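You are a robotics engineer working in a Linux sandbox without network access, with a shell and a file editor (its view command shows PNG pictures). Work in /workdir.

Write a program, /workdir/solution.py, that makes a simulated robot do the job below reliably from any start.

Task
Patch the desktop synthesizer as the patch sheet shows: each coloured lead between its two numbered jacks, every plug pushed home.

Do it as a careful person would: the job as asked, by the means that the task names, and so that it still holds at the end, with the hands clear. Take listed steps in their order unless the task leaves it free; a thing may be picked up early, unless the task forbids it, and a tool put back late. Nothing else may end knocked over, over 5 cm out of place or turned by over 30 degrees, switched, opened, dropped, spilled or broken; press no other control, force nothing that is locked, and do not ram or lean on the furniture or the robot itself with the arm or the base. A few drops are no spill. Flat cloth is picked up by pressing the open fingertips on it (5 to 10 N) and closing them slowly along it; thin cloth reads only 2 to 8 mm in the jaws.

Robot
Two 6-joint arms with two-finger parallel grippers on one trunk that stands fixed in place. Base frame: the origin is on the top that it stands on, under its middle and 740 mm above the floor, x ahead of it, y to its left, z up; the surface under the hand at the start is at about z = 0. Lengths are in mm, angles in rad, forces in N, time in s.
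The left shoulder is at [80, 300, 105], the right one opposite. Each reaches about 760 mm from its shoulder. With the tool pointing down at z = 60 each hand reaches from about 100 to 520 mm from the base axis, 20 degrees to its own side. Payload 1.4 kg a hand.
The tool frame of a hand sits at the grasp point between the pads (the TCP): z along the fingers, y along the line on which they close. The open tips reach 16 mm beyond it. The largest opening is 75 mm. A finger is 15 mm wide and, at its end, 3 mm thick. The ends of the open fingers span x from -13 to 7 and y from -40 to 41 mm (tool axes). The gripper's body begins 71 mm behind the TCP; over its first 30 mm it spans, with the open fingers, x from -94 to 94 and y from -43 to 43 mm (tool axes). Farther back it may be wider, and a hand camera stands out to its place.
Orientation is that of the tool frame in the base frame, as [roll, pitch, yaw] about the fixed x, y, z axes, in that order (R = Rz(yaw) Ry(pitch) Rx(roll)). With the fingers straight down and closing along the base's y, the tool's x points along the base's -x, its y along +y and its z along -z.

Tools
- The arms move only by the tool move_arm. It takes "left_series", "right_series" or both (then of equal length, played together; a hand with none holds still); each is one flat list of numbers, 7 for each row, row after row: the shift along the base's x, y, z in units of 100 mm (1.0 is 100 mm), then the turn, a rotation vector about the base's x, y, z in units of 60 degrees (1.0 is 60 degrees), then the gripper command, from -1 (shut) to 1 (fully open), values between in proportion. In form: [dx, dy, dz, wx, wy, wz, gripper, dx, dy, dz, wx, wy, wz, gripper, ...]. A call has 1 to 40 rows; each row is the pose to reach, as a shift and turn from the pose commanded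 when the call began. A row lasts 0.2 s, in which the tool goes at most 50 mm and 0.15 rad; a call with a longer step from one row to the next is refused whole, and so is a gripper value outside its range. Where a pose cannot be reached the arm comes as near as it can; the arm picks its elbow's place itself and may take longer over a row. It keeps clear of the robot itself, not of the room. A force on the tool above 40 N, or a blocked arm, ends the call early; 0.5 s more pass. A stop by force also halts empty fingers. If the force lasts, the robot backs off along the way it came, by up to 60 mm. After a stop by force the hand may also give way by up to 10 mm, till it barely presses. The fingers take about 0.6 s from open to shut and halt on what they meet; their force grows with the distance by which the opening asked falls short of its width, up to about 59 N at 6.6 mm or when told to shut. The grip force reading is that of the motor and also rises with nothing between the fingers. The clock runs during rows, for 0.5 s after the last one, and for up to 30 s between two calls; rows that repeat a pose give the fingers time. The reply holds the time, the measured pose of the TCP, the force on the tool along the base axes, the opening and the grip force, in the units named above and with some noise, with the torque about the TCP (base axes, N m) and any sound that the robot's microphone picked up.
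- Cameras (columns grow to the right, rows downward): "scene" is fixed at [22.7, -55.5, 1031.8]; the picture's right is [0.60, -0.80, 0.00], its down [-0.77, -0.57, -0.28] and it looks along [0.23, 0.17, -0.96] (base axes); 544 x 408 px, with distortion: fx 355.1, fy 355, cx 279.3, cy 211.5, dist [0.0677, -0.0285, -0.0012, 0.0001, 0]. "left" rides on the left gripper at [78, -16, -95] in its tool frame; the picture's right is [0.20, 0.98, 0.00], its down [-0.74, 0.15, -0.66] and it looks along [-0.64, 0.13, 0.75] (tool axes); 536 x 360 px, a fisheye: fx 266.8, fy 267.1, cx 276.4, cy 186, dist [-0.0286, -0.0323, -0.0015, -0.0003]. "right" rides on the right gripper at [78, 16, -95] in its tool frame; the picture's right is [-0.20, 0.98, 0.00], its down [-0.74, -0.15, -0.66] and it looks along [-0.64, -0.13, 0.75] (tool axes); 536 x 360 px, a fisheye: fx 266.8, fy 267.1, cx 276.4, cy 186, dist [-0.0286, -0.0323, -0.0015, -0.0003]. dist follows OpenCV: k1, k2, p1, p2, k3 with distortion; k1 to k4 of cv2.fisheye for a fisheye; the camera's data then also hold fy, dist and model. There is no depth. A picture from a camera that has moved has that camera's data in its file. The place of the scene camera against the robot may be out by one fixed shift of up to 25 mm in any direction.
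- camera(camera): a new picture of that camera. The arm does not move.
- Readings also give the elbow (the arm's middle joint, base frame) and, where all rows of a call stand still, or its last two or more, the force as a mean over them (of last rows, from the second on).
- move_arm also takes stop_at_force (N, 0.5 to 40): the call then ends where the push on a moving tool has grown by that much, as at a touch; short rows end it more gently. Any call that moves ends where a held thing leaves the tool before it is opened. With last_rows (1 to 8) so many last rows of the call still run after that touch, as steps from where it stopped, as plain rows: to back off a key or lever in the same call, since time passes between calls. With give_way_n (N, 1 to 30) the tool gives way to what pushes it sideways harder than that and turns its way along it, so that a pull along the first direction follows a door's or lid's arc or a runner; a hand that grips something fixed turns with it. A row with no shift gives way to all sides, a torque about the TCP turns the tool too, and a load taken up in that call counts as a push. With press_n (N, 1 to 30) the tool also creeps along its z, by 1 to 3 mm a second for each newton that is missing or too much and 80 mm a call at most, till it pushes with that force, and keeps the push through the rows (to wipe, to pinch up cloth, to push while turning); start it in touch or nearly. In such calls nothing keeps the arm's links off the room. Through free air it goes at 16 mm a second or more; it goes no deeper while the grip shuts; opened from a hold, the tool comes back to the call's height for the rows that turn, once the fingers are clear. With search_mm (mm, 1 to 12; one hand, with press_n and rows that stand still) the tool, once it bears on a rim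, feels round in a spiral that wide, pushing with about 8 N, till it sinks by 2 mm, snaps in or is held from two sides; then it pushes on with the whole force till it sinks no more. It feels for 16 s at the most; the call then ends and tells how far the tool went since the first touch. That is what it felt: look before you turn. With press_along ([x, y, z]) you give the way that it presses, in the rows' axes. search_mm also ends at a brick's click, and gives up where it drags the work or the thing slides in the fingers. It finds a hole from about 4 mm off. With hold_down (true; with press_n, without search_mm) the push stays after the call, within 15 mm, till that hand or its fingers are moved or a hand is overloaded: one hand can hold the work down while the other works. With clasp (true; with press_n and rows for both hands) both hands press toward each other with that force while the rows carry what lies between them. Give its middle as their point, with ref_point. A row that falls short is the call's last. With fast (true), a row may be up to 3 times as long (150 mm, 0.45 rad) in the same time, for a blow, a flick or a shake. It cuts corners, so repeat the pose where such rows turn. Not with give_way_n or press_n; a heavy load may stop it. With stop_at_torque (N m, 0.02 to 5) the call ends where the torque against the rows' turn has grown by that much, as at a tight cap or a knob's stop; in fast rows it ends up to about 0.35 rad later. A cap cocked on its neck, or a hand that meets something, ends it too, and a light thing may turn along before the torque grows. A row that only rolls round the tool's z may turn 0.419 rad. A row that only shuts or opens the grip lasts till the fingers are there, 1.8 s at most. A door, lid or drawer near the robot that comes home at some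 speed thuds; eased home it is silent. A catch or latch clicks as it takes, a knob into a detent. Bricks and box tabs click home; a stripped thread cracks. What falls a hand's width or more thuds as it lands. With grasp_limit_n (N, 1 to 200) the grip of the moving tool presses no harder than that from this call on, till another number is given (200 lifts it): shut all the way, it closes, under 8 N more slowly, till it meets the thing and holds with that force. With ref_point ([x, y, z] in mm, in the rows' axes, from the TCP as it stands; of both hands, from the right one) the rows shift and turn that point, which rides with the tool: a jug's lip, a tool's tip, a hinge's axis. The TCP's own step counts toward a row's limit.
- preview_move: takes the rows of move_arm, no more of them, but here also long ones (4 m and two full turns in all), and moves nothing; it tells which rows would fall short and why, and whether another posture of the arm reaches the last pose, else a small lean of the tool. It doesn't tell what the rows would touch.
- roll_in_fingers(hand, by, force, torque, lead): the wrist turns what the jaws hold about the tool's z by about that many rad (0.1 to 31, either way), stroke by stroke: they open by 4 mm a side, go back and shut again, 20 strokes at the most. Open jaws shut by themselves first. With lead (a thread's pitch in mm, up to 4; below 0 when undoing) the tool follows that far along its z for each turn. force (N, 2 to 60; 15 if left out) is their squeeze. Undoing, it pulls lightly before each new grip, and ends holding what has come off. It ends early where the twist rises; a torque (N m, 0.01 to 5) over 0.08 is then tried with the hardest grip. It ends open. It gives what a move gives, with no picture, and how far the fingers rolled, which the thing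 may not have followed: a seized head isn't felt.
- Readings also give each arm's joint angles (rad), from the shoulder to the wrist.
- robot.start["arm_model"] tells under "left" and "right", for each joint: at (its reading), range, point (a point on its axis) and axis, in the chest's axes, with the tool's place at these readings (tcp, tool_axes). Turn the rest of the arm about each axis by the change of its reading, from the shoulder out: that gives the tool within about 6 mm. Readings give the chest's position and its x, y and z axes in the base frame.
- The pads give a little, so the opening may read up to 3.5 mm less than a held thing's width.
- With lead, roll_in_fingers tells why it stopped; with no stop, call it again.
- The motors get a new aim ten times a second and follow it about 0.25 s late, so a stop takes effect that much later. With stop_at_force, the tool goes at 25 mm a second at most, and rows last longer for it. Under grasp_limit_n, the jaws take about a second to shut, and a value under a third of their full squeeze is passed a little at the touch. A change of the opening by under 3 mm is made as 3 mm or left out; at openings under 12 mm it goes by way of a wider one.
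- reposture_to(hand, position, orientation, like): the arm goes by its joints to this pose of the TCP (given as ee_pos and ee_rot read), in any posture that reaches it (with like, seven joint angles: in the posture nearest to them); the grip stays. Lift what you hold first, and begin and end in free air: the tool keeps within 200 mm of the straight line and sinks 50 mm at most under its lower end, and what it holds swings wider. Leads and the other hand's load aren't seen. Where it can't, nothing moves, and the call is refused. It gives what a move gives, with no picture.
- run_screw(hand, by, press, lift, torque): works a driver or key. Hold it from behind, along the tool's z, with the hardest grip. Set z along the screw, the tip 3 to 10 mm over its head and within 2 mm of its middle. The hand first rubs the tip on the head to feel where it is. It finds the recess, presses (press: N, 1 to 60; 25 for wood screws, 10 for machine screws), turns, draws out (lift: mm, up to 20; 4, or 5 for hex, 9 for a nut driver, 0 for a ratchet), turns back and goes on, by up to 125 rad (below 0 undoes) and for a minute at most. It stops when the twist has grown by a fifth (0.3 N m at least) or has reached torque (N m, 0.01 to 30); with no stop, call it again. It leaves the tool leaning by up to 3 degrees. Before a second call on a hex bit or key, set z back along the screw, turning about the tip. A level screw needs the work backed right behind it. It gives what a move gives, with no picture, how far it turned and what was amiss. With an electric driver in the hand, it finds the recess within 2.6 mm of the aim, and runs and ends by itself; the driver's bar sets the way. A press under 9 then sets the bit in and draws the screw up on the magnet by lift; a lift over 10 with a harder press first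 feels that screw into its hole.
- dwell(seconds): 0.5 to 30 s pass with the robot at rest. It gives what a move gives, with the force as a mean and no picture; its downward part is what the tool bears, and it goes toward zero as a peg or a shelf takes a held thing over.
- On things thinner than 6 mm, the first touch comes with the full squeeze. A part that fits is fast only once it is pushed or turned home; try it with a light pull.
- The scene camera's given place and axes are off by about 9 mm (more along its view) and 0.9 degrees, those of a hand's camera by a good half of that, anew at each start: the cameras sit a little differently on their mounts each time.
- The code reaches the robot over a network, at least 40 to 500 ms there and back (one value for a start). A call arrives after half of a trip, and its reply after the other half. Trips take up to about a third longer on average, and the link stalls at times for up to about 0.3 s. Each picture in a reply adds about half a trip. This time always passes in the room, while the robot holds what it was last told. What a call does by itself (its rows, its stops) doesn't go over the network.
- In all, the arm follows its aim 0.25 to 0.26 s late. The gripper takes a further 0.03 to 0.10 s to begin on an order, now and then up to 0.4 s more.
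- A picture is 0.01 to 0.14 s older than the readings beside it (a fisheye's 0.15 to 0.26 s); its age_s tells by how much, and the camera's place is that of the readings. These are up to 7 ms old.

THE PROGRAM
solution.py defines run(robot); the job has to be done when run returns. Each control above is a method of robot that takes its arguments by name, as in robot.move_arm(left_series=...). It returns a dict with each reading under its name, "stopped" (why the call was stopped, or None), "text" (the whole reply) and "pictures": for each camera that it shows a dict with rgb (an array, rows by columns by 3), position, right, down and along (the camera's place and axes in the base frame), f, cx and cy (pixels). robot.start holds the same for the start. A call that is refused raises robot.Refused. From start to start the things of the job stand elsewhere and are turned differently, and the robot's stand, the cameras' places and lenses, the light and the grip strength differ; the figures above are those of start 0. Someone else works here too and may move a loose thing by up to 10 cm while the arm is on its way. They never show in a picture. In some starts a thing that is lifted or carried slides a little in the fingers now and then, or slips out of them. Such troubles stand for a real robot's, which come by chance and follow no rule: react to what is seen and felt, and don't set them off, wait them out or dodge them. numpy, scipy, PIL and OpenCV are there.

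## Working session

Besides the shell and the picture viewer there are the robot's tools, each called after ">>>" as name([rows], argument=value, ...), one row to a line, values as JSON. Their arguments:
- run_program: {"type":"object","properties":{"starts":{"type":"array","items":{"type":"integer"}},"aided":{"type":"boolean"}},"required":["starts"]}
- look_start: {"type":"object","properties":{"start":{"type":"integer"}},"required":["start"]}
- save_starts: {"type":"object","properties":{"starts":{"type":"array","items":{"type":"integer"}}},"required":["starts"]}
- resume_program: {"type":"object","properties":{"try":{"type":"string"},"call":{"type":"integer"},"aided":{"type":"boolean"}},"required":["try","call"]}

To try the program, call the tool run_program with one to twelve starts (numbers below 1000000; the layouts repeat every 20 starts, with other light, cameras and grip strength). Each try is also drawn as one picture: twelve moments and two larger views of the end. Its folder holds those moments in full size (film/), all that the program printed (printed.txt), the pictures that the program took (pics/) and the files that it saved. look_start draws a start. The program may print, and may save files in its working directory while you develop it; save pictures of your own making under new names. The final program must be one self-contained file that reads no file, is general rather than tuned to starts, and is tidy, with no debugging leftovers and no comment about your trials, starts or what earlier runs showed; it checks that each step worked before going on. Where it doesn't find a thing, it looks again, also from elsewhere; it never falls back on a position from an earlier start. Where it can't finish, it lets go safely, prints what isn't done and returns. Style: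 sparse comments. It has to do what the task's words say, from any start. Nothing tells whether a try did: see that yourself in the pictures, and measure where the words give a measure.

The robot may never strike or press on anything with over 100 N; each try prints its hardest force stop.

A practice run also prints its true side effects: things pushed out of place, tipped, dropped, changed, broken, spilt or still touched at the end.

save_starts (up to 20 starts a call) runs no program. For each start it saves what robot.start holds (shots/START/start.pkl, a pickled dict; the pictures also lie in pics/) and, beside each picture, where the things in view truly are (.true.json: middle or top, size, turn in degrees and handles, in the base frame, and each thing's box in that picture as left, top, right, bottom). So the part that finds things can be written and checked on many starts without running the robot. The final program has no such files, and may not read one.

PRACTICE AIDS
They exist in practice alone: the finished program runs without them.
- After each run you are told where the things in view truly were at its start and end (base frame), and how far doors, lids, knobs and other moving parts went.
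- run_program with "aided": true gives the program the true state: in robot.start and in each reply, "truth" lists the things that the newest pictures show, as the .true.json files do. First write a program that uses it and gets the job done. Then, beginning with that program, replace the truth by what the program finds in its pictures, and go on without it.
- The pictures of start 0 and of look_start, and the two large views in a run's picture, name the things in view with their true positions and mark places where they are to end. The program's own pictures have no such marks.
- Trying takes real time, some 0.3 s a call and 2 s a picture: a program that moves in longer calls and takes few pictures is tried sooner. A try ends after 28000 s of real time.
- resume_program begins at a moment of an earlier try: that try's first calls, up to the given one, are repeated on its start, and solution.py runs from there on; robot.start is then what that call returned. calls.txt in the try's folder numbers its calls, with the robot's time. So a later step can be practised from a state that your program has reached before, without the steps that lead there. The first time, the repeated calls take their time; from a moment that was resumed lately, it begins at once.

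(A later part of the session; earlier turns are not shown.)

```bash
cd /workdir && cat p1_core.py && cat s3.py
```

```text
"""Patch the synthesizer as its patch sheet shows.

Each plug is found with a hand camera and picked off the mat.  Its tip is steered into the mouth of its jack
by sight, the hand swings it upright there in a light grip and pushes it home.  Millimetres and radians.
"""
import copy

import cv2
import numpy as np
from scipy import ndimage
from scipy.optimize import least_squares
from scipy.spatial.transform import Rotation
import sys; sys.path.insert(0, '/workdir'); import dbg  #D

DEG = np.pi / 180
UP = np.array([0.0, 0.0, 1.0])

# The synthesizer, in a frame on its panel midway between the jacks.
PANEL_HEIGHT, MAT = 50.0, -42.0
JACKS = {1 + 8 * row + col: np.array([27 - 54 * row, 42.0 * (3.5 - col), 0.0]) for row in (0, 1) for col in range(8)}
FRONT, BACK, CHEEK = -66.0, 104.0, 188.0

# A plug, along its axis from the barrel's front face.
PIN, PIN_RADIUS, BARREL, BARREL_RADIUS = 29.5, 3.05, 32.0, 6.8

HUES = {'red': 0, 'orange': 23, 'yellow': 46, 'green': 139, 'blue': 224, 'purple': 270}

PAD = np.array([-0.5, 0.0, 10.0])
FINGERTIPS = np.array([[4.0, -39.3, 16.0], [4.0, 39.3, 16.0]])
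JOINTS = [0, 1, 3, 4, 5, 6]
JOINT_PLAY = np.array([0.3, 0.65, 0.55, 0.35, 0.45, 0.37]) * DEG
JOINT_STIFFNESS = np.array([80.0, 80.0, 80.0, 10.0, 10.0, 10.0]) * 1000


class Setback(Exception):
    """A step did not work out."""


def turn(vector):
    return Rotation.from_rotvec(vector).as_matrix()


def turn_vector(matrix):
    return Rotation.from_matrix(matrix).as_rotvec()


def frame(rotation, origin):
    pose = np.eye(4)
    pose[:3, :3], pose[:3, 3] = rotation, origin
    return pose


def nudge(six):
    return frame(turn(six[3:6]), six[:3])


def shifted(pose, by):
    return frame(pose[:3, :3], pose[:3, 3] + by)


def into(pose, points):
    """Points given in the frame `pose`, in the frame that it stands in."""
    return np.asarray(points, float) @ pose[:3, :3].T + pose[:3, 3]


def out_of(pose, points):
    return (np.asarray(points, float) - pose[:3, 3]) @ pose[:3, :3]


def unit(vectors):
    return vectors / np.maximum(np.linalg.norm(vectors, axis=-1, keepdims=True), 1e-9)


def heading(vector):
    return np.arctan2(vector[1], vector[0])


def level(yaw):
    return np.array([np.cos(yaw), np.sin(yaw), 0.0])


def pointing(yaw, tilt):
    """Fingers down, then swung by `tilt` towards the heading `yaw`; the camera trails behind."""
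    return turn([0, 0, yaw]) @ turn([0, -tilt, 0]) @ np.diag([-1.0, 1.0, -1.0])


class Chain:
    """Kinematics of one arm."""

    def __init__(self, start, side):
        model, chest = start['arm_model'][side], np.array(start['chest position'])
        self.at = np.array(model['at'])[JOINTS]
        self.low, self.high = np.array(model['range'])[JOINTS].T
        self.points = np.array(model['point'])[JOINTS] + chest
        self.axes = unit(np.array(model['axis'])[JOINTS])
        self.tool = frame(turn(turn_vector(np.array(model['tool_axes']).T)), np.array(model['tcp']) + chest)

    def _links(self, q):
        pose, points, axes = np.eye(4), [], []
        for point, axis, rotation in zip(self.points, self.axes, turn(self.axes * (q - self.at)[:, None])):
            points.append(into(pose, point))
            axes.append(pose[:3, :3] @ axis)
            pose = pose @ frame(rotation, point - rotation @ point)
        return pose @ self.tool, np.array(points), np.array(axes)

    def pose(self, q):
        return self._links(q)[0]

    def jacobian(self, q, point):
        _, points, axes = self._links(q)
        return np.vstack([np.cross(axes, point - points).T, axes.T])

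    def solve(self, goal, q):
        """Joint angles for a pose, and by how much they miss it."""
        weight = np.array([1, 1, 1, 200, 200, 200])
        for _ in range(40):
            pose, points, axes = self._links(q)
            error = weight * np.r_[goal[:3, 3] - pose[:3, 3], turn_vector(goal[:3, :3] @ pose[:3, :3].T)]
            if np.linalg.norm(error) < 0.03:
                break
            jac = weight[:, None] * np.vstack([np.cross(axes, pose[:3, 3] - points).T, axes.T])
            step = np.linalg.solve(jac.T @ jac + 30 * np.eye(6), jac.T @ error)
            q = np.clip(q + step * min(1, 0.5 / np.abs(step).max()), self.low, self.high)
        return q, np.linalg.norm(error)


class Arm:
    """Moves one arm in calibrated coordinates and makes up for the play that friction gives its joints."""

    def __init__(self, robot, side, readings):
        self.robot, self.side, self.readings = robot, side, readings
        self.outward = 1 if side == 'left' else -1
        self.chain = Chain(robot.start, side)
        self.offsets, self.mount, self.given_mount = np.zeros(6), None, None
        self.panel, self.white = None, np.ones(3)
        self.sag, self.play, self.strain = np.zeros(6), JOINT_PLAY.copy(), np.zeros(6)
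        self.aim, self.aim_known = self.q, False
        self.opening, self.snapped = 75.0, False

    @property
    def q(self):
        return np.array(self.readings[self.side + '_joint angles'])[JOINTS]

    @property
    def pose(self):
        return self.pose_at(self.q)

    @property
    def width(self):
        return self.readings[self.side + '_grip_width']

    @property
    def force(self):
        return np.array(self.readings[self.side + '_contact_force'])

    def pose_at(self, q):
        return self.chain.pose(q + self.offsets)

    def bearing(self, point):
        return heading(point - self.chain.points[0])

    def seed(self, goal):
        return np.r_[self.bearing(goal[:3, 3]), 0.4, 1.4, 1.2, 1.57, 0]

    def solve(self, goal, margin=2.5 * DEG):
        """Joint readings that put the tool at `goal`, or None."""
        q, miss = self.chain.solve(goal, self.seed(goal))
        q = q - self.offsets
        inside = np.all(q > self.chain.low + margin) and np.all(q < self.chain.high - margin)
        return q if miss < 0.5 and inside else None

    def nearest(self, goal, seed):
        q, miss = self.chain.solve(goal, seed + self.offsets)
        if miss > 25:
            raise Setback('out of reach')
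        q = q - self.offsets
        return np.clip(q, self.chain.low + 0.5 * DEG, self.chain.high - 0.5 * DEG)

    def _rows(self, aims):
        base, rows = self.chain.pose(self.aim), []
        for aim in aims:
            pose = self.chain.pose(aim)
            rows += [*(pose[:3, 3] - base[:3, 3]) / 100, *turn_vector(pose[:3, :3] @ base[:3, :3].T) / (60 * DEG),
                     self.opening / 37.5 - 1]
        return {self.side + '_series': [float(value) for value in rows]}

    def _steps(self, start, end, length, angle):
        """Joint angles from `start` to `end`, in steps no longer than given."""
        count = 1
        while True:
            path = np.linspace(start, end, count + 1)
            poses = np.array([self.chain.pose(q) for q in path])
            moves = np.linalg.norm(np.diff(poses[:, :3, 3], axis=0), axis=1)
            turns = Rotation.from_matrix(poses[1:, :3, :3] @ poses[:-1, :3, :3].transpose(0, 2, 1)).magnitude()
            excess = max(moves.max() / length, turns.max() / angle)
            if excess <= 1:
                return list(path[1:])
            count = max(count + 1, int(count * excess))

    def command(self, aims, **options):
        """Send joint aims as they are.  Returns whether the arm took all of them."""
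        rows = []
        for aim in aims:
            aim = np.clip(aim, self.chain.low + 0.1 * DEG, self.chain.high - 0.1 * DEG)
            rows += self._steps(rows[-1] if rows else self.aim, aim, 47, 0.145)
        for first in range(0, len(rows), 40):
            part = rows[first:first + 40]
            reply = self.robot.move_arm(**self._rows(part), **options)
            self.readings.update(reply)
            self.aim = part[-1]
            self.snapped |= 'snap' in reply['text']
            dbg.move(self, reply)  #D
            if reply['stopped'] or 'out of reach' in reply['text']:
                self.aim, self.aim_known = self.q, False
                return False
        return True

    def anchor(self):
        """Make the commanded pose known again by commanding the present one outright."""
        pose = self.chain.pose(self.q)
        aim = self.q
        try:
            reply = self.robot.reposture_to(hand=self.side, position=pose[:3, 3].tolist(),
                                            orientation=Rotation.from_matrix(pose[:3, :3]).as_euler('xyz').tolist(),
                                            like=self.readings[self.side + '_joint angles'])
        except self.robot.Refused as why:
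            dbg.log('anchor refused', why)  #D
            return
        self.readings.update(reply)
        self.aim, self.aim_known = aim, True
        dbg.move(self, reply)  #D

    def follow(self, path, free=True, hold=1, loads=None):
        """Take the joints along `path`; each aim leads by the joint's play in the way that it turns.

        `loads` gives for each step a point and the force that the soft joints are wound up to exert there.
        """
        start = last = self.q
        way, aims = np.zeros(6), []
        for index, q in enumerate(path):
            moving = np.abs(q - last) > 0.06 * DEG
            way = np.where(moving, np.sign(q - last), way)
            last = np.where(moving, q, last)
            aims.append(q + self.sag + self.strain + way * self.play)
            if loads is not None:
                point, force = loads[index]
                aims[-1] += force @ self.chain.jacobian(q + self.offsets, point)[:3] / JOINT_STIFFNESS
        done = self.command(aims + aims[-1:] * hold)
        if done and free and self.aim_known:
            moved = (way != 0) & (np.abs(self.q - start) > 0.2 * DEG)
            surprise = np.clip(path[-1] - self.q, -0.6 * DEG, 0.6 * DEG) * moved
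            self.sag += 0.25 * surprise
            self.play = np.clip(self.play + 0.08 * way * surprise, 0.6 * JOINT_PLAY, 1.6 * JOINT_PLAY)
        return done

    def route(self, goals, pace=35.0, straight=False):
        """A joint path through the poses `goals` that starts and ends gently."""
        path = [self.q]
        for goal in goals:
            if straight:
                start = self.pose_at(path[-1])
                shift, swing = goal[:3, 3] - start[:3, 3], turn_vector(goal[:3, :3] @ start[:3, :3].T)
                count = int(max(np.linalg.norm(shift) / 15, np.linalg.norm(swing) / 0.1)) + 1
                for part in np.linspace(0, 1, count + 1)[1:]:
                    pose = frame(turn(part * swing) @ start[:3, :3], start[:3, 3] + part * shift)
                    path.append(self.nearest(pose, path[-1]))
            else:
                path += self._steps(path[-1], self.nearest(goal, self.seed(goal)), 15, 0.1)
        poses = np.array([self.pose_at(q) for q in path])
        if poses[:, 2, 3].min() < min(pose[2, 3] for pose in [poses[0], *goals]) - 20:
            raise Setback('the way there dips too low')
        moves = np.linalg.norm(np.diff(poses[:, :3, 3], axis=0), axis=1) / pace
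        turns = Rotation.from_matrix(poses[1:, :3, :3] @ poses[:-1, :3, :3].transpose(0, 2, 1)).magnitude() / 0.125
        clock = np.r_[0, np.cumsum(np.maximum(moves, turns) + 1e-6)]
        speeds = np.ones(int(clock[-1] + 1.9) + 1)
        speeds[0], speeds[-2:] = 0.5, speeds[-2:] * [0.6, 0.25]
        times = clock[-1] * np.cumsum(speeds) / speeds.sum()
        return list(np.array([np.interp(times, clock, joint) for joint in np.array(path).T]).T)

    def move(self, *goals, pace=35.0, straight=False, free=True):
        self.strain[:] = 0
        if free and not self.aim_known:
            self.anchor()
        return self.follow(self.route(goals, pace, straight), free)

    def go(self, *goals, **options):
        if not self.move(*goals, **options):
            raise Setback('the arm was stopped on its way')

    def raised(self, pose, by):
        """`pose` lifted, with the fingers swung forward as far as the wrist needs for that."""
        across = np.cross(level(self.bearing(pose[:3, 3])), UP)
        for lean in np.arange(0, 60, 5) * DEG:
            goal = frame(turn(lean * across) @ pose[:3, :3], pose[:3, 3] + by * UP)
            if self.solve(goal) is not None:
                return goal
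        return pose

    def rise(self, height):
        """Straight up, if the tool is lower than this."""
        if self.pose[2, 3] < height:
            self.move(self.raised(self.pose, height - self.pose[2, 3]), straight=True, pace=25, free=False)

    def grip(self, opening, rows=3, **options):
        self.opening = opening
        self.command([self.aim] * rows, **options)

    def look(self, tag=''):
        reply = self.robot.camera(camera=self.side)
        picture = reply['pictures'][self.side]
        self.snapped |= 'snap' in reply.get('text', '')
        if self.mount is None:
            axes = np.array([picture['right'], picture['down'], picture['along']]).T
            self.mount = np.linalg.inv(self.chain.pose(self.q)) @ frame(turn(turn_vector(axes)), picture['position'])
            self.given_mount = self.mount
        view = View(picture, self.q, self.pose @ self.mount, self.white)
        dbg.picture(self, view, picture, tag, reply)  #D
        return view


# one line per attempt
import re,glob,sys
nums=lambda s:[float(x) for x in s.split()]
sel=sys.argv[2:]
for rd in sorted(glob.glob(f'/workdir/runs/{sys.argv[1]}'),key=lambda r:int(r.split('start')[1])):
    cur='';pic=0
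    for l in open(rd+'/log.txt'):
        if m:=re.search(r'pic (\d+)',l): pic=int(m[1])
        if m:=re.search(r'PICK \S+ \d+ \[(.*?)\] (\S+) (\S+)',l): cur='#%d P(%.0f,%.0f,%.0f|%s,%s)'%(pic,*nums(m[1]),m[2],m[3])
        if m:=re.search(r'grasp \[(.*)\]',l): g=' g%.0f/%.0f/%.0f'%tuple(nums(m[1]))
        if m:=re.search(r'shut \[(.*?)\] (\S+)',l): cur+=g+' d%.0f w%.1f'%(nums(m[1])[2],float(m[2]))
        if m:=re.search(r'stance \[(.*)\]',l): cur+=' y%.0f'%nums(m[1])[0]
        if m:=re.search(r'moved\? (\S+)',l): cur+=' M'
        if m:=re.search(r'held slant (\S+).*trust (\S+)',l):
            if float(m[2])<0.8: cur+=f' s{float(m[1]):.0f}@{m[2][1:]}'
        if m:=re.search(r'landed \S+ \d+ \[(.*?)\].*\] (\S+)',l): cur+=' L(%.0f,%.0f,%.0f)%.1f'%(*nums(m[1]),float(m[2]))
        if m:=re.search(r'arc \[(.*?)\] depth (\S+) stand \[(.*?)\]',l): cur+=' a(%.0f,%.0f|%.0f|%.1f)'%(*nums(m[1])[:2],float(m[2]),nums(m[3])[0])
        if m:=re.search(r'push (\d+) \[(.*?)\]',l): p=f' F{m[1]}z{nums(m[2])[2]:.0f}'; cur=re.sub(r' F\d+z-?\d+$','',cur)+p
        if m:=re.search(r'(stuck|proud) (\d\S+) (\S+)',l): cur+=f' {m[1]}{m[2]},{float(m[3]):.0f}'
        if 'stopped' in l and ' mv ' in l: cur+=' STOP('+('left' if 'left the' in l else 'force' if 'force on' in l else 'block')+')'
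        if ' IN ' in l or 'SETBACK' in l:
            w=l.split(); ok=' IN ' in l and w[-1]=='True'; clean=ok and cur.count('L(')==1 and 'stuck' not in cur and 'STOP' not in cur
            if not sel or w[3] in sel or ('bad' in sel and not clean) or ('fail' in sel and not ok): print(rd.split('start')[1],w[2][:3],w[3],cur,'' if ok else '!! '+' '.join(w[4:])[:22])
            cur=''
```

>>> run_program(starts=[21,22,23,24,25,26,27,28,29,30,31,32], aided=true)

```text
start 21: the program ran to its end; ended at 876 s after 560 calls; force stops 0; side effects: none; picture: runs/019_start21/film.png
truly, at the start (base frame, mm): red patch lead middle [374.0, 415.0, 11.0]; red patch plug middle [210.0, 425.0, 15.0], turned 90.0 degrees; red patch plug middle [285.0, 399.0, 15.0], turned 90.0 degrees; yellow patch lead middle [374.0, 357.0, 11.0]; yellow patch plug middle [210.0, 367.0, 15.0], turned 90.0 degrees; yellow patch plug middle [285.0, 341.0, 15.0], turned 90.0 degrees; green patch lead middle [374.0, 299.0, 11.0]; green patch plug middle [210.0, 309.0, 15.0], turned 90.0 degrees; green patch plug middle [285.0, 283.0, 15.0], turned 90.0 degrees; blue patch lead middle [374.0, 241.0, 11.0]; blue patch plug middle [210.0, 251.0, 15.0], turned 90.0 degrees; blue patch plug middle [285.0, 225.0, 15.0], turned 90.0 degrees; orange patch lead middle [374.0, -245.0, 11.0]; orange patch plug middle [210.0, -235.0, 15.0], turned 90.0 degrees; orange patch plug middle [285.0, -261.0, 15.0], turned 90.0 degrees; purple patch lead middle [374.0, -315.0, 11.0]
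truly, at the end (base frame, mm): red patch lead middle [378.0, 100.0, 127.0]; red patch plug middle [325.0, 71.0, 56.0], turned 24.0 degrees; red patch plug middle [329.0, 113.0, 56.0], turned 86.0 degrees; yellow patch lead middle [373.0, 357.0, 11.0]; yellow patch plug middle [209.0, 369.0, 15.0], turned 88.0 degrees; yellow patch plug middle [285.0, 341.0, 15.0], turned 90.0 degrees; green patch lead middle [330.0, 42.0, 112.0]; green patch plug middle [316.0, -54.0, 56.0], turned -49.0 degrees; green patch plug middle [272.0, 76.0, 56.0], turned 77.0 degrees; blue patch lead middle [374.0, 241.0, 11.0]; blue patch plug middle [210.0, 245.0, 15.0], turned 95.0 degrees; blue patch plug middle [285.0, 225.0, 15.0], turned 90.0 degrees; orange patch lead middle [351.0, -136.0, 108.0]; orange patch plug middle [258.0, -92.0, 56.0], turned 1.0 degrees; orange patch plug middle [309.0, -138.0, 56.0], turned 93.0 degrees; purple patch lead middle [308.0, -179.0, 94.0]
[465] SETBACK green 5 the plug would not go in
[718] SETBACK purple 3 the plug would not go in
[766] SETBACK purple 3 the plug sits too crosswise in the fingers
[804] SETBACK purple 3 the plug sits too crosswise in the fingers
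[833] SETBACK purple 3 the plug could not be brought to the jack
[861] SETBACK purple 3 the plug could not be brought to the jack
Not done: cap
Not done: the purple lead is not home in jack 3
Not done: the white lead is not home in jack 8
Not done: the white lead is not home in jack 16
Not done: the yellow lead is not home in jack 9
Not done: the yellow lead is not home in jack 11
Not done: the blue lead is not home in jack 12
Not done: the blue lead is not home in jack 13

start 22: the program ran to its end; ended at 923 s after 620 calls; force stops 1, the hardest at 40 N; side effects: none; picture: runs/019_start22/film.png
truly, at the start (base frame, mm): red patch lead middle [367.0, 516.0, 11.0]; red patch plug middle [203.0, 524.0, 15.0], turned 91.0 degrees; red patch plug middle [278.0, 499.0, 15.0], turned 91.0 degrees; yellow patch lead middle [368.0, 458.0, 11.0]; yellow patch plug middle [204.0, 466.0, 15.0], turned 91.0 degrees; yellow patch plug middle [279.0, 441.0, 15.0], turned 91.0 degrees; green patch lead middle [369.0, 400.0, 11.0]; green patch plug middle [204.0, 408.0, 15.0], turned 91.0 degrees; green patch plug middle [280.0, 383.0, 15.0], turned 91.0 degrees; blue patch lead middle [369.0, 343.0, 11.0]; blue patch plug middle [205.0, 350.0, 15.0], turned 91.0 degrees; blue patch plug middle [281.0, 325.0, 15.0], turned 91.0 degrees; orange patch lead middle [374.0, -145.0, 11.0]; orange patch plug middle [210.0, -135.0, 15.0], turned 90.0 degrees; orange patch plug middle [285.0, -161.0, 15.0], turned 90.0 degrees; purple patch lead middle [374.0, -215.0, 11.0]
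truly, at the end (base frame, mm): red patch lead middle [261.0, 308.0, 75.0]; red patch plug middle [311.0, 248.0, 56.0], turned 22.0 degrees; red patch plug middle [310.0, 290.0, 57.0], turned 95.0 degrees; yellow patch lead middle [366.0, 482.0, 11.0]; yellow patch plug middle [201.0, 485.0, 15.0], turned 92.0 degrees; yellow patch plug middle [278.0, 462.0, 15.0], turned 92.0 degrees; green patch lead middle [233.0, 344.0, 58.0]; green patch plug middle [223.0, 337.0, 42.0], turned 100.0 degrees; green patch plug middle [257.0, 245.0, 56.0], turned 74.0 degrees; blue patch lead middle [369.0, 365.0, 11.0]; blue patch plug middle [205.0, 359.0, 15.0], turned 93.0 degrees; blue patch plug middle [283.0, 346.0, 15.0], turned 92.0 degrees; orange patch lead middle [363.0, 41.0, 114.0]; orange patch plug middle [264.0, 77.0, 56.0], turned 28.0 degrees; orange patch plug middle [320.0, 38.0, 56.0], turned 100.0 degrees; purple patch lead middle [345.0, 65.0, 103.0]
[430] SETBACK purple 3 the plug would not go in
[498] SETBACK purple 3 out of reach
[500] SETBACK purple 3 out of reach
[502] SETBACK purple 3 out of reach
[783] SETBACK green 5 the plug would not go in
[908] SETBACK green 5 the pin did not find the jack's mouth
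Not done: cap
Not done: the purple lead is not home in jack 3
Not done: the green lead is not home in jack 5
Not done: the yellow lead is not home in jack 9
Not done: the yellow lead is not home in jack 11
Not done: the blue lead is not home in jack 12
Not done: the blue lead is not home in jack 13

start 23: the program ran to its end; ended at 817 s after 589 calls; force stops 0; side effects: none; picture: runs/019_start23/film.png
truly, at the start (base frame, mm): red patch lead middle [374.0, 365.0, 11.0]; red patch plug middle [210.0, 375.0, 15.0], turned 90.0 degrees; red patch plug middle [285.0, 349.0, 15.0], turned 90.0 degrees; yellow patch lead middle [374.0, 307.0, 11.0]; yellow patch plug middle [210.0, 317.0, 15.0], turned 90.0 degrees; yellow patch plug middle [285.0, 291.0, 15.0], turned 90.0 degrees; green patch lead middle [374.0, 249.0, 11.0]; green patch plug middle [210.0, 259.0, 15.0], turned 90.0 degrees; green patch plug middle [285.0, 233.0, 15.0], turned 90.0 degrees; blue patch lead middle [374.0, 191.0, 11.0]; blue patch plug middle [210.0, 201.0, 15.0], turned 90.0 degrees; blue patch plug middle [285.0, 175.0, 15.0], turned 90.0 degrees; orange patch lead middle [374.0, -295.0, 11.0]; orange patch plug middle [210.0, -285.0, 15.0], turned 90.0 degrees; orange patch plug middle [285.0, -311.0, 15.0], turned 90.0 degrees; purple patch lead middle [374.0, -365.0, 11.0]
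truly, at the end (base frame, mm): red patch lead middle [355.0, 167.0, 117.0]; red patch plug middle [301.0, 118.0, 56.0], turned 13.0 degrees; red patch plug middle [302.0, 160.0, 56.0], turned 66.0 degrees; yellow patch lead middle [377.0, 351.0, 11.0]; yellow patch plug middle [213.0, 360.0, 15.0], turned 90.0 degrees; green patch lead middle [303.0, 147.0, 71.0]; green patch plug middle [249.0, 253.0, 15.0], turned -76.0 degrees; green patch plug middle [247.0, 118.0, 56.0], turned 64.0 degrees; blue patch lead middle [381.0, 235.0, 11.0]; blue patch plug middle [221.0, 232.0, 15.0], turned 99.0 degrees; blue patch plug middle [288.0, 219.0, 15.0], turned 90.0 degrees; orange patch lead middle [344.0, -89.0, 115.0]; orange patch plug middle [247.0, -50.0, 56.0], turned 27.0 degrees; orange patch plug middle [301.0, -92.0, 56.0], turned 90.0 degrees; purple patch lead middle [317.0, -117.0, 95.0]; purple patch plug middle [279.0, -182.0, 7.0], turned -96.0 degrees
[428] SETBACK purple 3 the plug would not go in
[464] SETBACK purple 3 the plug sits too crosswise in the fingers
[491] SETBACK purple 3 the plug could not be brought to the jack
[516] SETBACK purple 3 the plug could not be brought to the jack
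[541] SETBACK purple 3 the plug could not be brought to the jack
[803] SETBACK green 5 the plug would not go in
Not done: cap
Not done: the purple lead is not home in jack 3
Not done: the green lead is not home in jack 5
Not done: the yellow lead is not home in jack 9
Not done: the yellow lead is not home in jack 11
Not done: the blue lead is not home in jack 12
Not done: the blue lead is not home in jack 13

start 24: the program ran to its end; ended at 1037 s after 687 calls; force stops 0; side effects: none; picture: runs/019_start24/film.png
truly, at the start (base frame, mm): red patch lead middle [424.0, 515.0, 11.0]; red patch plug middle [260.0, 525.0, 15.0], turned 90.0 degrees; red patch plug middle [335.0, 499.0, 15.0], turned 90.0 degrees; yellow patch lead middle [424.0, 457.0, 11.0]; yellow patch plug middle [260.0, 467.0, 15.0], turned 90.0 degrees; yellow patch plug middle [335.0, 441.0, 15.0], turned 90.0 degrees; green patch lead middle [424.0, 399.0, 11.0]; green patch plug middle [260.0, 409.0, 15.0], turned 90.0 degrees; green patch plug middle [335.0, 383.0, 15.0], turned 90.0 degrees; blue patch lead middle [424.0, 341.0, 11.0]; blue patch plug middle [260.0, 351.0, 15.0], turned 90.0 degrees; blue patch plug middle [335.0, 325.0, 15.0], turned 90.0 degrees; orange patch lead middle [424.0, -145.0, 11.0]; orange patch plug middle [260.0, -135.0, 15.0], turned 90.0 degrees; orange patch plug middle [335.0, -161.0, 15.0], turned 90.0 degrees; purple patch lead middle [424.0, -215.0, 11.0]
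truly, at the end (base frame, mm): red patch lead middle [395.0, 270.0, 110.0]; red patch plug middle [347.0, 207.0, 56.0], turned 29.0 degrees; red patch plug middle [347.0, 249.0, 56.0], turned 80.0 degrees; yellow patch lead middle [425.0, 457.0, 11.0]; yellow patch plug middle [259.0, 469.0, 15.0], turned 87.0 degrees; yellow patch plug middle [338.0, 442.0, 15.0], turned 90.0 degrees; green patch lead middle [355.0, 195.0, 121.0]; green patch plug middle [347.0, 81.0, 56.0], turned 76.0 degrees; green patch plug middle [293.0, 207.0, 56.0], turned 73.0 degrees; blue patch lead middle [412.0, 407.0, 18.0]; blue patch plug middle [263.0, 344.0, 15.0], turned 119.0 degrees; blue patch plug middle [355.0, 375.0, 15.0], turned 49.0 degrees; orange patch lead middle [321.0, -59.0, 70.0]; orange patch plug middle [293.0, 39.0, 56.0], turned 18.0 degrees; orange patch plug middle [347.0, -3.0, 56.0], turned 97.0 degrees; purple patch lead middle [356.0, -32.0, 77.0]
[557] SETBACK purple 3 the pin did not find the jack's mouth
[580] SETBACK purple 3 its plug is not where it seemed
[610] SETBACK purple 3 its plug was not found
[852] SETBACK blue 12 the plug would not go in
[984] SETBACK blue 12 the plug would not go in
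[1022] SETBACK blue 12 the plug sits too crosswise in the fingers
Not done: cap
Not done: the purple lead is not home in jack 3
Not done: the yellow lead is not home in jack 9
Not done: the yellow lead is not home in jack 11
Not done: the blue lead is not home in jack 12
Not done: the blue lead is not home in jack 13

start 25: the program ran to its end; ended at 982 s after 666 calls; force stops 0; side effects: none; picture: runs/019_start25/film.png
truly, at the start (base frame, mm): red patch lead middle [424.0, 415.0, 11.0]; red patch plug middle [260.0, 425.0, 15.0], turned 90.0 degrees; red patch plug middle [335.0, 399.0, 15.0], turned 90.0 degrees; yellow patch lead middle [424.0, 357.0, 11.0]; yellow patch plug middle [260.0, 367.0, 15.0], turned 90.0 degrees; yellow patch plug middle [335.0, 341.0, 15.0], turned 90.0 degrees; green patch lead middle [424.0, 299.0, 11.0]; green patch plug middle [260.0, 309.0, 15.0], turned 90.0 degrees; green patch plug middle [335.0, 283.0, 15.0], turned 90.0 degrees; blue patch lead middle [424.0, 241.0, 11.0]; blue patch plug middle [260.0, 251.0, 15.0], turned 90.0 degrees; blue patch plug middle [335.0, 225.0, 15.0], turned 90.0 degrees; orange patch lead middle [424.0, -245.0, 11.0]; orange patch plug middle [260.0, -235.0, 15.0], turned 90.0 degrees; orange patch plug middle [335.0, -261.0, 15.0], turned 90.0 degrees; purple patch lead middle [424.0, -315.0, 11.0]
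truly, at the end (base frame, mm): red patch lead middle [444.0, 86.0, 118.0]; red patch plug middle [387.0, 36.0, 56.0], turned 30.0 degrees; red patch plug middle [393.0, 78.0, 56.0], turned 66.0 degrees; yellow patch lead middle [398.0, 140.0, 84.0]; yellow patch plug middle [316.0, 284.0, 15.0], turned 31.0 degrees; yellow patch plug middle [339.0, 85.0, 56.0], turned 73.0 degrees; green patch lead middle [402.0, 4.0, 101.0]; green patch plug middle [369.0, -89.0, 56.0], turned 41.0 degrees; green patch plug middle [334.0, 44.0, 56.0], turned 64.0 degrees; blue patch lead middle [379.0, -45.0, 129.0]; blue patch plug middle [316.0, -81.0, 56.0], turned 138.0 degrees; blue patch plug middle [322.0, -39.0, 56.0], turned 64.0 degrees; orange patch lead middle [398.0, -178.0, 110.0]; orange patch plug middle [310.0, -122.0, 56.0], turned 21.0 degrees; orange patch plug middle [357.0, -172.0, 56.0], turned 98.0 degrees; purple patch lead middle [355.0, -212.0, 79.0]
[423] SETBACK purple 3 the plug would not go in
[461] SETBACK purple 3 the fingers hold something else
[488] SETBACK purple 3 the fingers hold something else
[514] SETBACK purple 3 the fingers hold something else
[540] SETBACK purple 3 the plug could not be brought to the jack
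[962] SETBACK yellow 11 its plug was not found
Not done: the purple lead is not home in jack 3
Not done: the yellow lead is not home in jack 11

start 26: the program ran to its end; ended at 692 s after 470 calls; force stops 0; side effects: none; picture: runs/019_start26/film.png
truly, at the start (base frame, mm): red patch lead middle [374.0, 365.0, 11.0]; red patch plug middle [210.0, 375.0, 15.0], turned 90.0 degrees; red patch plug middle [285.0, 349.0, 15.0], turned 90.0 degrees; yellow patch lead middle [374.0, 307.0, 11.0]; yellow patch plug middle [210.0, 317.0, 15.0], turned 90.0 degrees; yellow patch plug middle [285.0, 291.0, 15.0], turned 90.0 degrees; green patch lead middle [374.0, 249.0, 11.0]; green patch plug middle [210.0, 259.0, 15.0], turned 90.0 degrees; green patch plug middle [285.0, 233.0, 15.0], turned 90.0 degrees; blue patch lead middle [374.0, 191.0, 11.0]; blue patch plug middle [210.0, 201.0, 15.0], turned 90.0 degrees; blue patch plug middle [285.0, 175.0, 15.0], turned 90.0 degrees; orange patch lead middle [374.0, -295.0, 11.0]; orange patch plug middle [210.0, -285.0, 15.0], turned 90.0 degrees; orange patch plug middle [285.0, -311.0, 15.0], turned 90.0 degrees; purple patch lead middle [374.0, -365.0, 11.0]
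truly, at the end (base frame, mm): red patch lead middle [353.0, 141.0, 80.0]; red patch plug middle [305.0, 84.0, 56.0], turned 12.0 degrees; red patch plug middle [305.0, 126.0, 56.0], turned 73.0 degrees; yellow patch lead middle [372.0, 316.0, 11.0]; yellow patch plug middle [207.0, 323.0, 15.0], turned 89.0 degrees; yellow patch plug middle [284.0, 298.0, 15.0], turned 92.0 degrees; green patch lead middle [326.0, 152.0, 80.0]; green patch plug middle [251.0, 83.0, 56.0], turned 66.0 degrees; green patch plug middle [272.0, 229.0, 16.0], turned 115.0 degrees; blue patch lead middle [376.0, 201.0, 11.0]; blue patch plug middle [213.0, 205.0, 15.0], turned 91.0 degrees; orange patch lead middle [354.0, -124.0, 116.0]; orange patch plug middle [255.0, -85.0, 56.0], turned -7.0 degrees; orange patch plug middle [310.0, -126.0, 56.0], turned 88.0 degrees; purple patch lead middle [374.0, -365.0, 11.0]; purple patch plug middle [210.0, -355.0, 15.0], turned 90.0 degrees
[237] SETBACK orange 14 the plug sits too crosswise in the fingers
[465] SETBACK green 5 the plug would not go in
[509] SETBACK green 5 the plug sits too crosswise in the fingers
[587] SETBACK green 5 the plug would not go in
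[642] SETBACK green 5 the plug would not go in
[676] SETBACK green 5 the plug sits too crosswise in the fingers
Not done: cap
Not done: the purple lead is not home in jack 3
Not done: the purple lead is not home in jack 15
Not done: the green lead is not home in jack 5
Not done: the white lead is not home in jack 8
Not done: the white lead is not home in jack 16
Not done: the yellow lead is not home in jack 9
Not done: the yellow lead is not home in jack 11
Not done: the blue lead is not home in jack 12
Not done: the blue lead is not home in jack 13

start 27: the program ran to its end; ended at 928 s after 534 calls; force stops 1, the hardest at 40 N; side effects: none; picture: runs/019_start27/film.png
truly, at the start (base frame, mm): red patch lead middle [424.0, 465.0, 11.0]; red patch plug middle [260.0, 475.0, 15.0], turned 90.0 degrees; red patch plug middle [335.0, 449.0, 15.0], turned 90.0 degrees; yellow patch lead middle [424.0, 407.0, 11.0]; yellow patch plug middle [260.0, 417.0, 15.0], turned 90.0 degrees; yellow patch plug middle [335.0, 391.0, 15.0], turned 90.0 degrees; green patch lead middle [424.0, 349.0, 11.0]; green patch plug middle [260.0, 359.0, 15.0], turned 90.0 degrees; green patch plug middle [335.0, 333.0, 15.0], turned 90.0 degrees; blue patch lead middle [424.0, 291.0, 11.0]; blue patch plug middle [260.0, 301.0, 15.0], turned 90.0 degrees; blue patch plug middle [335.0, 275.0, 15.0], turned 90.0 degrees; orange patch lead middle [424.0, -195.0, 11.0]; orange patch plug middle [260.0, -185.0, 15.0], turned 90.0 degrees; orange patch plug middle [335.0, -211.0, 15.0], turned 90.0 degrees; purple patch lead middle [424.0, -265.0, 11.0]
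truly, at the end (base frame, mm): red patch lead middle [437.0, 322.0, 115.0]; red patch plug middle [382.0, 275.0, 57.0], turned 17.0 degrees; red patch plug middle [384.0, 317.0, 56.0], turned 72.0 degrees; yellow patch lead middle [440.0, 509.0, 11.0]; yellow patch plug middle [276.0, 526.0, 15.0], turned 87.0 degrees; green patch lead middle [370.0, 302.0, 69.0]; green patch plug middle [282.0, 316.0, 10.0], turned -15.0 degrees; green patch plug middle [328.0, 277.0, 56.0], turned 71.0 degrees; blue patch lead middle [435.0, 396.0, 11.0]; orange patch lead middle [415.0, 77.0, 106.0]; orange patch plug middle [321.0, 109.0, 56.0], turned 31.0 degrees; orange patch plug middle [373.0, 65.0, 56.0], turned 94.0 degrees; purple patch lead middle [396.0, 35.0, 91.0]; purple patch plug middle [367.0, -32.0, 7.0], turned -95.0 degrees; purple patch plug middle [319.0, 67.0, 56.0], turned 113.0 degrees; white patch lead middle [414.0, 32.0, 128.0]
[434] SETBACK purple 3 the plug would not go in
[474] SETBACK purple 3 the plug sits too crosswise in the fingers
[515] SETBACK purple 3 the plug sits too crosswise in the fingers
[556] SETBACK purple 3 the plug sits too crosswise in the fingers
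[599] SETBACK purple 3 the plug sits too crosswise in the fingers
[911] SETBACK green 5 the plug would not go in
Not done: cap
Not done: the purple lead is not home in jack 3
Not done: the green lead is not home in jack 5
Not done: the yellow lead is not home in jack 9
Not done: the yellow lead is not home in jack 11
Not done: the blue lead is not home in jack 12
Not done: the blue lead is not home in jack 13

start 28: the program ran to its end; ended at 533 s after 367 calls; force stops 2, the hardest at 40 N; side effects: none; picture: runs/019_start28/film.png
truly, at the start (base frame, mm): red patch lead middle [374.0, 415.0, 11.0]; red patch plug middle [210.0, 425.0, 15.0], turned 90.0 degrees; red patch plug middle [285.0, 399.0, 15.0], turned 90.0 degrees; yellow patch lead middle [374.0, 357.0, 11.0]; yellow patch plug middle [210.0, 367.0, 15.0], turned 90.0 degrees; yellow patch plug middle [285.0, 341.0, 15.0], turned 90.0 degrees; green patch lead middle [374.0, 299.0, 11.0]; green patch plug middle [210.0, 309.0, 15.0], turned 90.0 degrees; green patch plug middle [285.0, 283.0, 15.0], turned 90.0 degrees; blue patch lead middle [374.0, 241.0, 11.0]; blue patch plug middle [210.0, 251.0, 15.0], turned 90.0 degrees; blue patch plug middle [285.0, 225.0, 15.0], turned 90.0 degrees; orange patch lead middle [374.0, -245.0, 11.0]; orange patch plug middle [210.0, -235.0, 15.0], turned 90.0 degrees; orange patch plug middle [285.0, -261.0, 15.0], turned 90.0 degrees; purple patch lead middle [374.0, -315.0, 11.0]
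truly, at the end (base frame, mm): red patch lead middle [350.0, 153.0, 113.0]; red patch plug middle [297.0, 107.0, 56.0], turned 35.0 degrees; red patch plug middle [297.0, 149.0, 56.0], turned 73.0 degrees; yellow patch lead middle [372.0, 356.0, 11.0]; yellow patch plug middle [207.0, 368.0, 15.0], turned 88.0 degrees; yellow patch plug middle [285.0, 341.0, 15.0], turned 90.0 degrees; green patch lead middle [312.0, 165.0, 71.0]; green patch plug middle [239.0, 276.0, 15.0], turned 71.0 degrees; green patch plug middle [243.0, 107.0, 56.0], turned 63.0 degrees; blue patch lead middle [373.0, 241.0, 11.0]; blue patch plug middle [209.0, 251.0, 15.0], turned 90.0 degrees; blue patch plug middle [285.0, 225.0, 15.0], turned 90.0 degrees; orange patch lead middle [344.0, -94.0, 109.0]; orange patch plug middle [243.0, -61.0, 56.0], turned 29.0 degrees; orange patch plug middle [297.0, -103.0, 56.0], turned 97.0 degrees; purple patch lead middle [374.0, -315.0, 11.0]
[219] SETBACK orange 14 the grasp missed
[234] SETBACK orange 14 the grasp missed
[258] SETBACK orange 14 the plug sits too crosswise in the fingers
[450] SETBACK green 5 the plug would not go in
[484] SETBACK green 5 the plug sits too crosswise in the fingers
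[519] SETBACK green 5 the plug sits too crosswise in the fingers
Not done: cap
Not done: the purple lead is not home in jack 3
Not done: the purple lead is not home in jack 15
Not done: the green lead is not home in jack 5
Not done: the white lead is not home in jack 8
Not done: the white lead is not home in jack 16
Not done: the yellow lead is not home in jack 9
Not done: the yellow lead is not home in jack 11
Not done: the blue lead is not home in jack 12
Not done: the blue lead is not home in jack 13

start 29: the program ran to its end; ended at 900 s after 509 calls; force stops 0; side effects: none; picture: runs/019_start29/film.png
truly, at the start (base frame, mm): red patch lead middle [374.0, 415.0, 11.0]; red patch plug middle [210.0, 425.0, 15.0], turned 90.0 degrees; red patch plug middle [285.0, 399.0, 15.0], turned 90.0 degrees; yellow patch lead middle [374.0, 357.0, 11.0]; yellow patch plug middle [210.0, 367.0, 15.0], turned 90.0 degrees; yellow patch plug middle [285.0, 341.0, 15.0], turned 90.0 degrees; green patch lead middle [374.0, 299.0, 11.0]; green patch plug middle [210.0, 309.0, 15.0], turned 90.0 degrees; green patch plug middle [285.0, 283.0, 15.0], turned 90.0 degrees; blue patch lead middle [374.0, 241.0, 11.0]; blue patch plug middle [210.0, 251.0, 15.0], turned 90.0 degrees; blue patch plug middle [285.0, 225.0, 15.0], turned 90.0 degrees; orange patch lead middle [374.0, -245.0, 11.0]; orange patch plug middle [210.0, -235.0, 15.0], turned 90.0 degrees; orange patch plug middle [285.0, -261.0, 15.0], turned 90.0 degrees; purple patch lead middle [374.0, -315.0, 11.0]
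truly, at the end (base frame, mm): red patch lead middle [345.0, 166.0, 87.0]; red patch plug middle [297.0, 107.0, 56.0], turned 11.0 degrees; red patch plug middle [297.0, 149.0, 56.0], turned 139.0 degrees; yellow patch lead middle [375.0, 357.0, 11.0]; yellow patch plug middle [285.0, 341.0, 15.0], turned 90.0 degrees; green patch lead middle [374.0, 299.0, 11.0]; green patch plug middle [210.0, 309.0, 15.0], turned 90.0 degrees; green patch plug middle [285.0, 283.0, 15.0], turned 90.0 degrees; blue patch lead middle [374.0, 241.0, 11.0]; blue patch plug middle [210.0, 251.0, 15.0], turned 90.0 degrees; blue patch plug middle [285.0, 225.0, 15.0], turned 90.0 degrees; orange patch lead middle [341.0, -93.0, 109.0]; orange patch plug middle [243.0, -61.0, 56.0], turned 40.0 degrees; orange patch plug middle [297.0, -103.0, 56.0], turned 100.0 degrees; purple patch lead middle [296.0, -141.0, 75.0]; purple patch plug middle [231.0, -222.0, 15.0], turned -119.0 degrees
[166] SETBACK red 1 the plug would not go in
[317] SETBACK red 1 the plug would not go in
[777] SETBACK purple 3 the plug would not go in
[820] SETBACK purple 3 the plug sits too crosswise in the fingers
[854] SETBACK purple 3 the plug could not be brought to the jack
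[885] SETBACK purple 3 the plug could not be brought to the jack
Not done: cap
Not done: the purple lead is not home in jack 3
Not done: the green lead is not home in jack 5
Not done: the green lead is not home in jack 10
Not done: the white lead is not home in jack 8
Not done: the white lead is not home in jack 16
Not done: the yellow lead is not home in jack 9
Not done: the yellow lead is not home in jack 11
Not done: the blue lead is not home in jack 12
Not done: the blue lead is not home in jack 13

start 30: the program ran to its end; ended at 811 s after 525 calls; force stops 0; side effects: none; picture: runs/019_start30/film.png
truly, at the start (base frame, mm): red patch lead middle [374.0, 315.0, 11.0]; red patch plug middle [210.0, 325.0, 15.0], turned 90.0 degrees; red patch plug middle [285.0, 299.0, 15.0], turned 90.0 degrees; yellow patch lead middle [374.0, 257.0, 11.0]; yellow patch plug middle [210.0, 267.0, 15.0], turned 90.0 degrees; yellow patch plug middle [285.0, 241.0, 15.0], turned 90.0 degrees; green patch lead middle [374.0, 199.0, 11.0]; green patch plug middle [210.0, 209.0, 15.0], turned 90.0 degrees; green patch plug middle [285.0, 183.0, 15.0], turned 90.0 degrees; blue patch lead middle [374.0, 141.0, 11.0]; blue patch plug middle [210.0, 151.0, 15.0], turned 90.0 degrees; blue patch plug middle [285.0, 125.0, 15.0], turned 90.0 degrees; orange patch lead middle [374.0, -345.0, 11.0]; orange patch plug middle [210.0, -335.0, 15.0], turned 90.0 degrees; orange patch plug middle [285.0, -361.0, 15.0], turned 90.0 degrees; purple patch lead middle [374.0, -415.0, 11.0]
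truly, at the end (base frame, mm): red patch lead middle [360.0, 51.0, 116.0]; red patch plug middle [297.0, 7.0, 56.0], turned 30.0 degrees; red patch plug middle [297.0, 49.0, 56.0], turned 83.0 degrees; yellow patch lead middle [375.0, 256.0, 11.0]; yellow patch plug middle [212.0, 267.0, 15.0], turned 90.0 degrees; yellow patch plug middle [285.0, 241.0, 15.0], turned 90.0 degrees; green patch lead middle [311.0, 70.0, 68.0]; green patch plug middle [228.0, 182.0, 15.0], turned -98.0 degrees; green patch plug middle [243.0, 7.0, 56.0], turned 83.0 degrees; blue patch lead middle [374.0, 141.0, 11.0]; blue patch plug middle [210.0, 151.0, 15.0], turned 90.0 degrees; blue patch plug middle [285.0, 125.0, 15.0], turned 90.0 degrees; orange patch lead middle [340.0, -204.0, 110.0]; orange patch plug middle [243.0, -161.0, 58.0], turned 16.0 degrees; orange patch plug middle [297.0, -203.0, 56.0], turned 88.0 degrees; purple patch lead middle [301.0, -127.0, 98.0]
[561] SETBACK white 16 the arm was stopped on its way
[571] SETBACK white 16 its plug lies out of reach
[592] SETBACK white 16 the arm was stopped on its way
[721] SETBACK green 5 the plug would not go in
[759] SETBACK green 5 the plug sits too crosswise in the fingers
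[796] SETBACK green 5 the plug sits too crosswise in the fingers
Not done: cap
Not done: the green lead is not home in jack 5
Not done: the white lead is not home in jack 16
Not done: the yellow lead is not home in jack 9
Not done: the yellow lead is not home in jack 11
Not done: the blue lead is not home in jack 12
Not done: the blue lead is not home in jack 13

start 31: the program ran to its end; ended at 786 s after 518 calls; force stops 2, the hardest at 40 N; side effects: none; picture: runs/019_start31/film.png
truly, at the start (base frame, mm): red patch lead middle [374.0, 365.0, 11.0]; red patch plug middle [210.0, 375.0, 15.0], turned 90.0 degrees; red patch plug middle [285.0, 349.0, 15.0], turned 90.0 degrees; yellow patch lead middle [374.0, 307.0, 11.0]; yellow patch plug middle [210.0, 317.0, 15.0], turned 90.0 degrees; yellow patch plug middle [285.0, 291.0, 15.0], turned 90.0 degrees; green patch lead middle [374.0, 249.0, 11.0]; green patch plug middle [210.0, 259.0, 15.0], turned 90.0 degrees; green patch plug middle [285.0, 233.0, 15.0], turned 90.0 degrees; blue patch lead middle [374.0, 191.0, 11.0]; blue patch plug middle [210.0, 201.0, 15.0], turned 90.0 degrees; blue patch plug middle [285.0, 175.0, 15.0], turned 90.0 degrees; orange patch lead middle [374.0, -295.0, 11.0]; orange patch plug middle [210.0, -285.0, 15.0], turned 90.0 degrees; orange patch plug middle [285.0, -311.0, 15.0], turned 90.0 degrees; purple patch lead middle [374.0, -365.0, 11.0]
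truly, at the end (base frame, mm): red patch lead middle [356.0, 67.0, 82.0]; red patch plug middle [297.0, 57.0, 56.0], turned 12.0 degrees; red patch plug middle [297.0, 99.0, 56.0], turned 64.0 degrees; yellow patch lead middle [374.0, 307.0, 11.0]; yellow patch plug middle [210.0, 315.0, 15.0], turned 94.0 degrees; yellow patch plug middle [285.0, 290.0, 15.0], turned 89.0 degrees; green patch lead middle [361.0, 63.0, 62.0]; green patch plug middle [243.0, 57.0, 56.0], turned 66.0 degrees; green patch plug middle [407.0, -12.0, 8.0], turned -36.0 degrees; blue patch lead middle [375.0, 191.0, 11.0]; blue patch plug middle [211.0, 201.0, 15.0], turned 92.0 degrees; blue patch plug middle [285.0, 175.0, 15.0], turned 90.0 degrees; orange patch lead middle [338.0, -141.0, 101.0]; orange patch plug middle [243.0, -111.0, 56.0], turned 11.0 degrees; orange patch plug middle [297.0, -153.0, 56.0], turned 89.0 degrees; purple patch lead middle [295.0, -175.0, 88.0]
[235] SETBACK orange 14 the grasp missed
[417] SETBACK green 5 its plug is not where it seemed
[670] SETBACK purple 3 the plug would not go in
[707] SETBACK purple 3 the plug sits too crosswise in the fingers
[735] SETBACK purple 3 the plug could not be brought to the jack
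[772] SETBACK purple 3 the plug sits too crosswise in the fingers
Not done: cap
Not done: the purple lead is not home in jack 3
Not done: the green lead is not home in jack 5
Not done: the white lead is not home in jack 8
Not done: the white lead is not home in jack 16
Not done: the yellow lead is not home in jack 9
Not done: the yellow lead is not home in jack 11
Not done: the blue lead is not home in jack 12
Not done: the blue lead is not home in jack 13

start 32: the program ran to its end; ended at 595 s after 407 calls; force stops 0; side effects: none; picture: runs/019_start32/film.png
truly, at the start (base frame, mm): red patch lead middle [424.0, 365.0, 11.0]; red patch plug middle [260.0, 375.0, 15.0], turned 90.0 degrees; red patch plug middle [335.0, 349.0, 15.0], turned 90.0 degrees; yellow patch lead middle [424.0, 307.0, 11.0]; yellow patch plug middle [260.0, 317.0, 15.0], turned 90.0 degrees; yellow patch plug middle [335.0, 291.0, 15.0], turned 90.0 degrees; green patch lead middle [424.0, 249.0, 11.0]; green patch plug middle [260.0, 259.0, 15.0], turned 90.0 degrees; green patch plug middle [335.0, 233.0, 15.0], turned 90.0 degrees; blue patch lead middle [424.0, 191.0, 11.0]; blue patch plug middle [260.0, 201.0, 15.0], turned 90.0 degrees; blue patch plug middle [335.0, 175.0, 15.0], turned 90.0 degrees; orange patch lead middle [424.0, -295.0, 11.0]; orange patch plug middle [260.0, -285.0, 15.0], turned 90.0 degrees; orange patch plug middle [335.0, -311.0, 15.0], turned 90.0 degrees; purple patch lead middle [424.0, -365.0, 11.0]
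truly, at the end (base frame, mm): red patch lead middle [397.0, 112.0, 120.0]; red patch plug middle [347.0, 57.0, 56.0], turned 30.0 degrees; red patch plug middle [347.0, 99.0, 56.0], turned 74.0 degrees; yellow patch lead middle [423.0, 306.0, 11.0]; yellow patch plug middle [259.0, 318.0, 15.0], turned 86.0 degrees; yellow patch plug middle [335.0, 291.0, 15.0], turned 90.0 degrees; green patch lead middle [424.0, 249.0, 11.0]; green patch plug middle [260.0, 259.0, 15.0], turned 90.0 degrees; green patch plug middle [335.0, 233.0, 15.0], turned 90.0 degrees; blue patch lead middle [424.0, 191.0, 11.0]; blue patch plug middle [260.0, 201.0, 15.0], turned 90.0 degrees; blue patch plug middle [335.0, 175.0, 15.0], turned 90.0 degrees; orange patch lead middle [391.0, -140.0, 105.0]; orange patch plug middle [293.0, -111.0, 56.0], turned -17.0 degrees; orange patch plug middle [347.0, -153.0, 56.0], turned 90.0 degrees; purple patch lead middle [343.0, -176.0, 81.0]
[238] SETBACK orange 14 the plug sits too crosswise in the fingers
[468] SETBACK purple 3 the plug would not go in
[504] SETBACK purple 3 the plug sits too crosswise in the fingers
[531] SETBACK purple 3 the fingers hold something else
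[556] SETBACK purple 3 the plug could not be brought to the jack
[581] SETBACK purple 3 the plug could not be brought to the jack
Not done: cap
Not done: the purple lead is not home in jack 3
Not done: the green lead is not home in jack 5
Not done: the green lead is not home in jack 10
Not done: the white lead is not home in jack 8
Not done: the white lead is not home in jack 16
Not done: the yellow lead is not home in jack 9
Not done: the yellow lead is not home in jack 11
Not done: the blue lead is not home in jack 12
Not done: the blue lead is not home in jack 13
```

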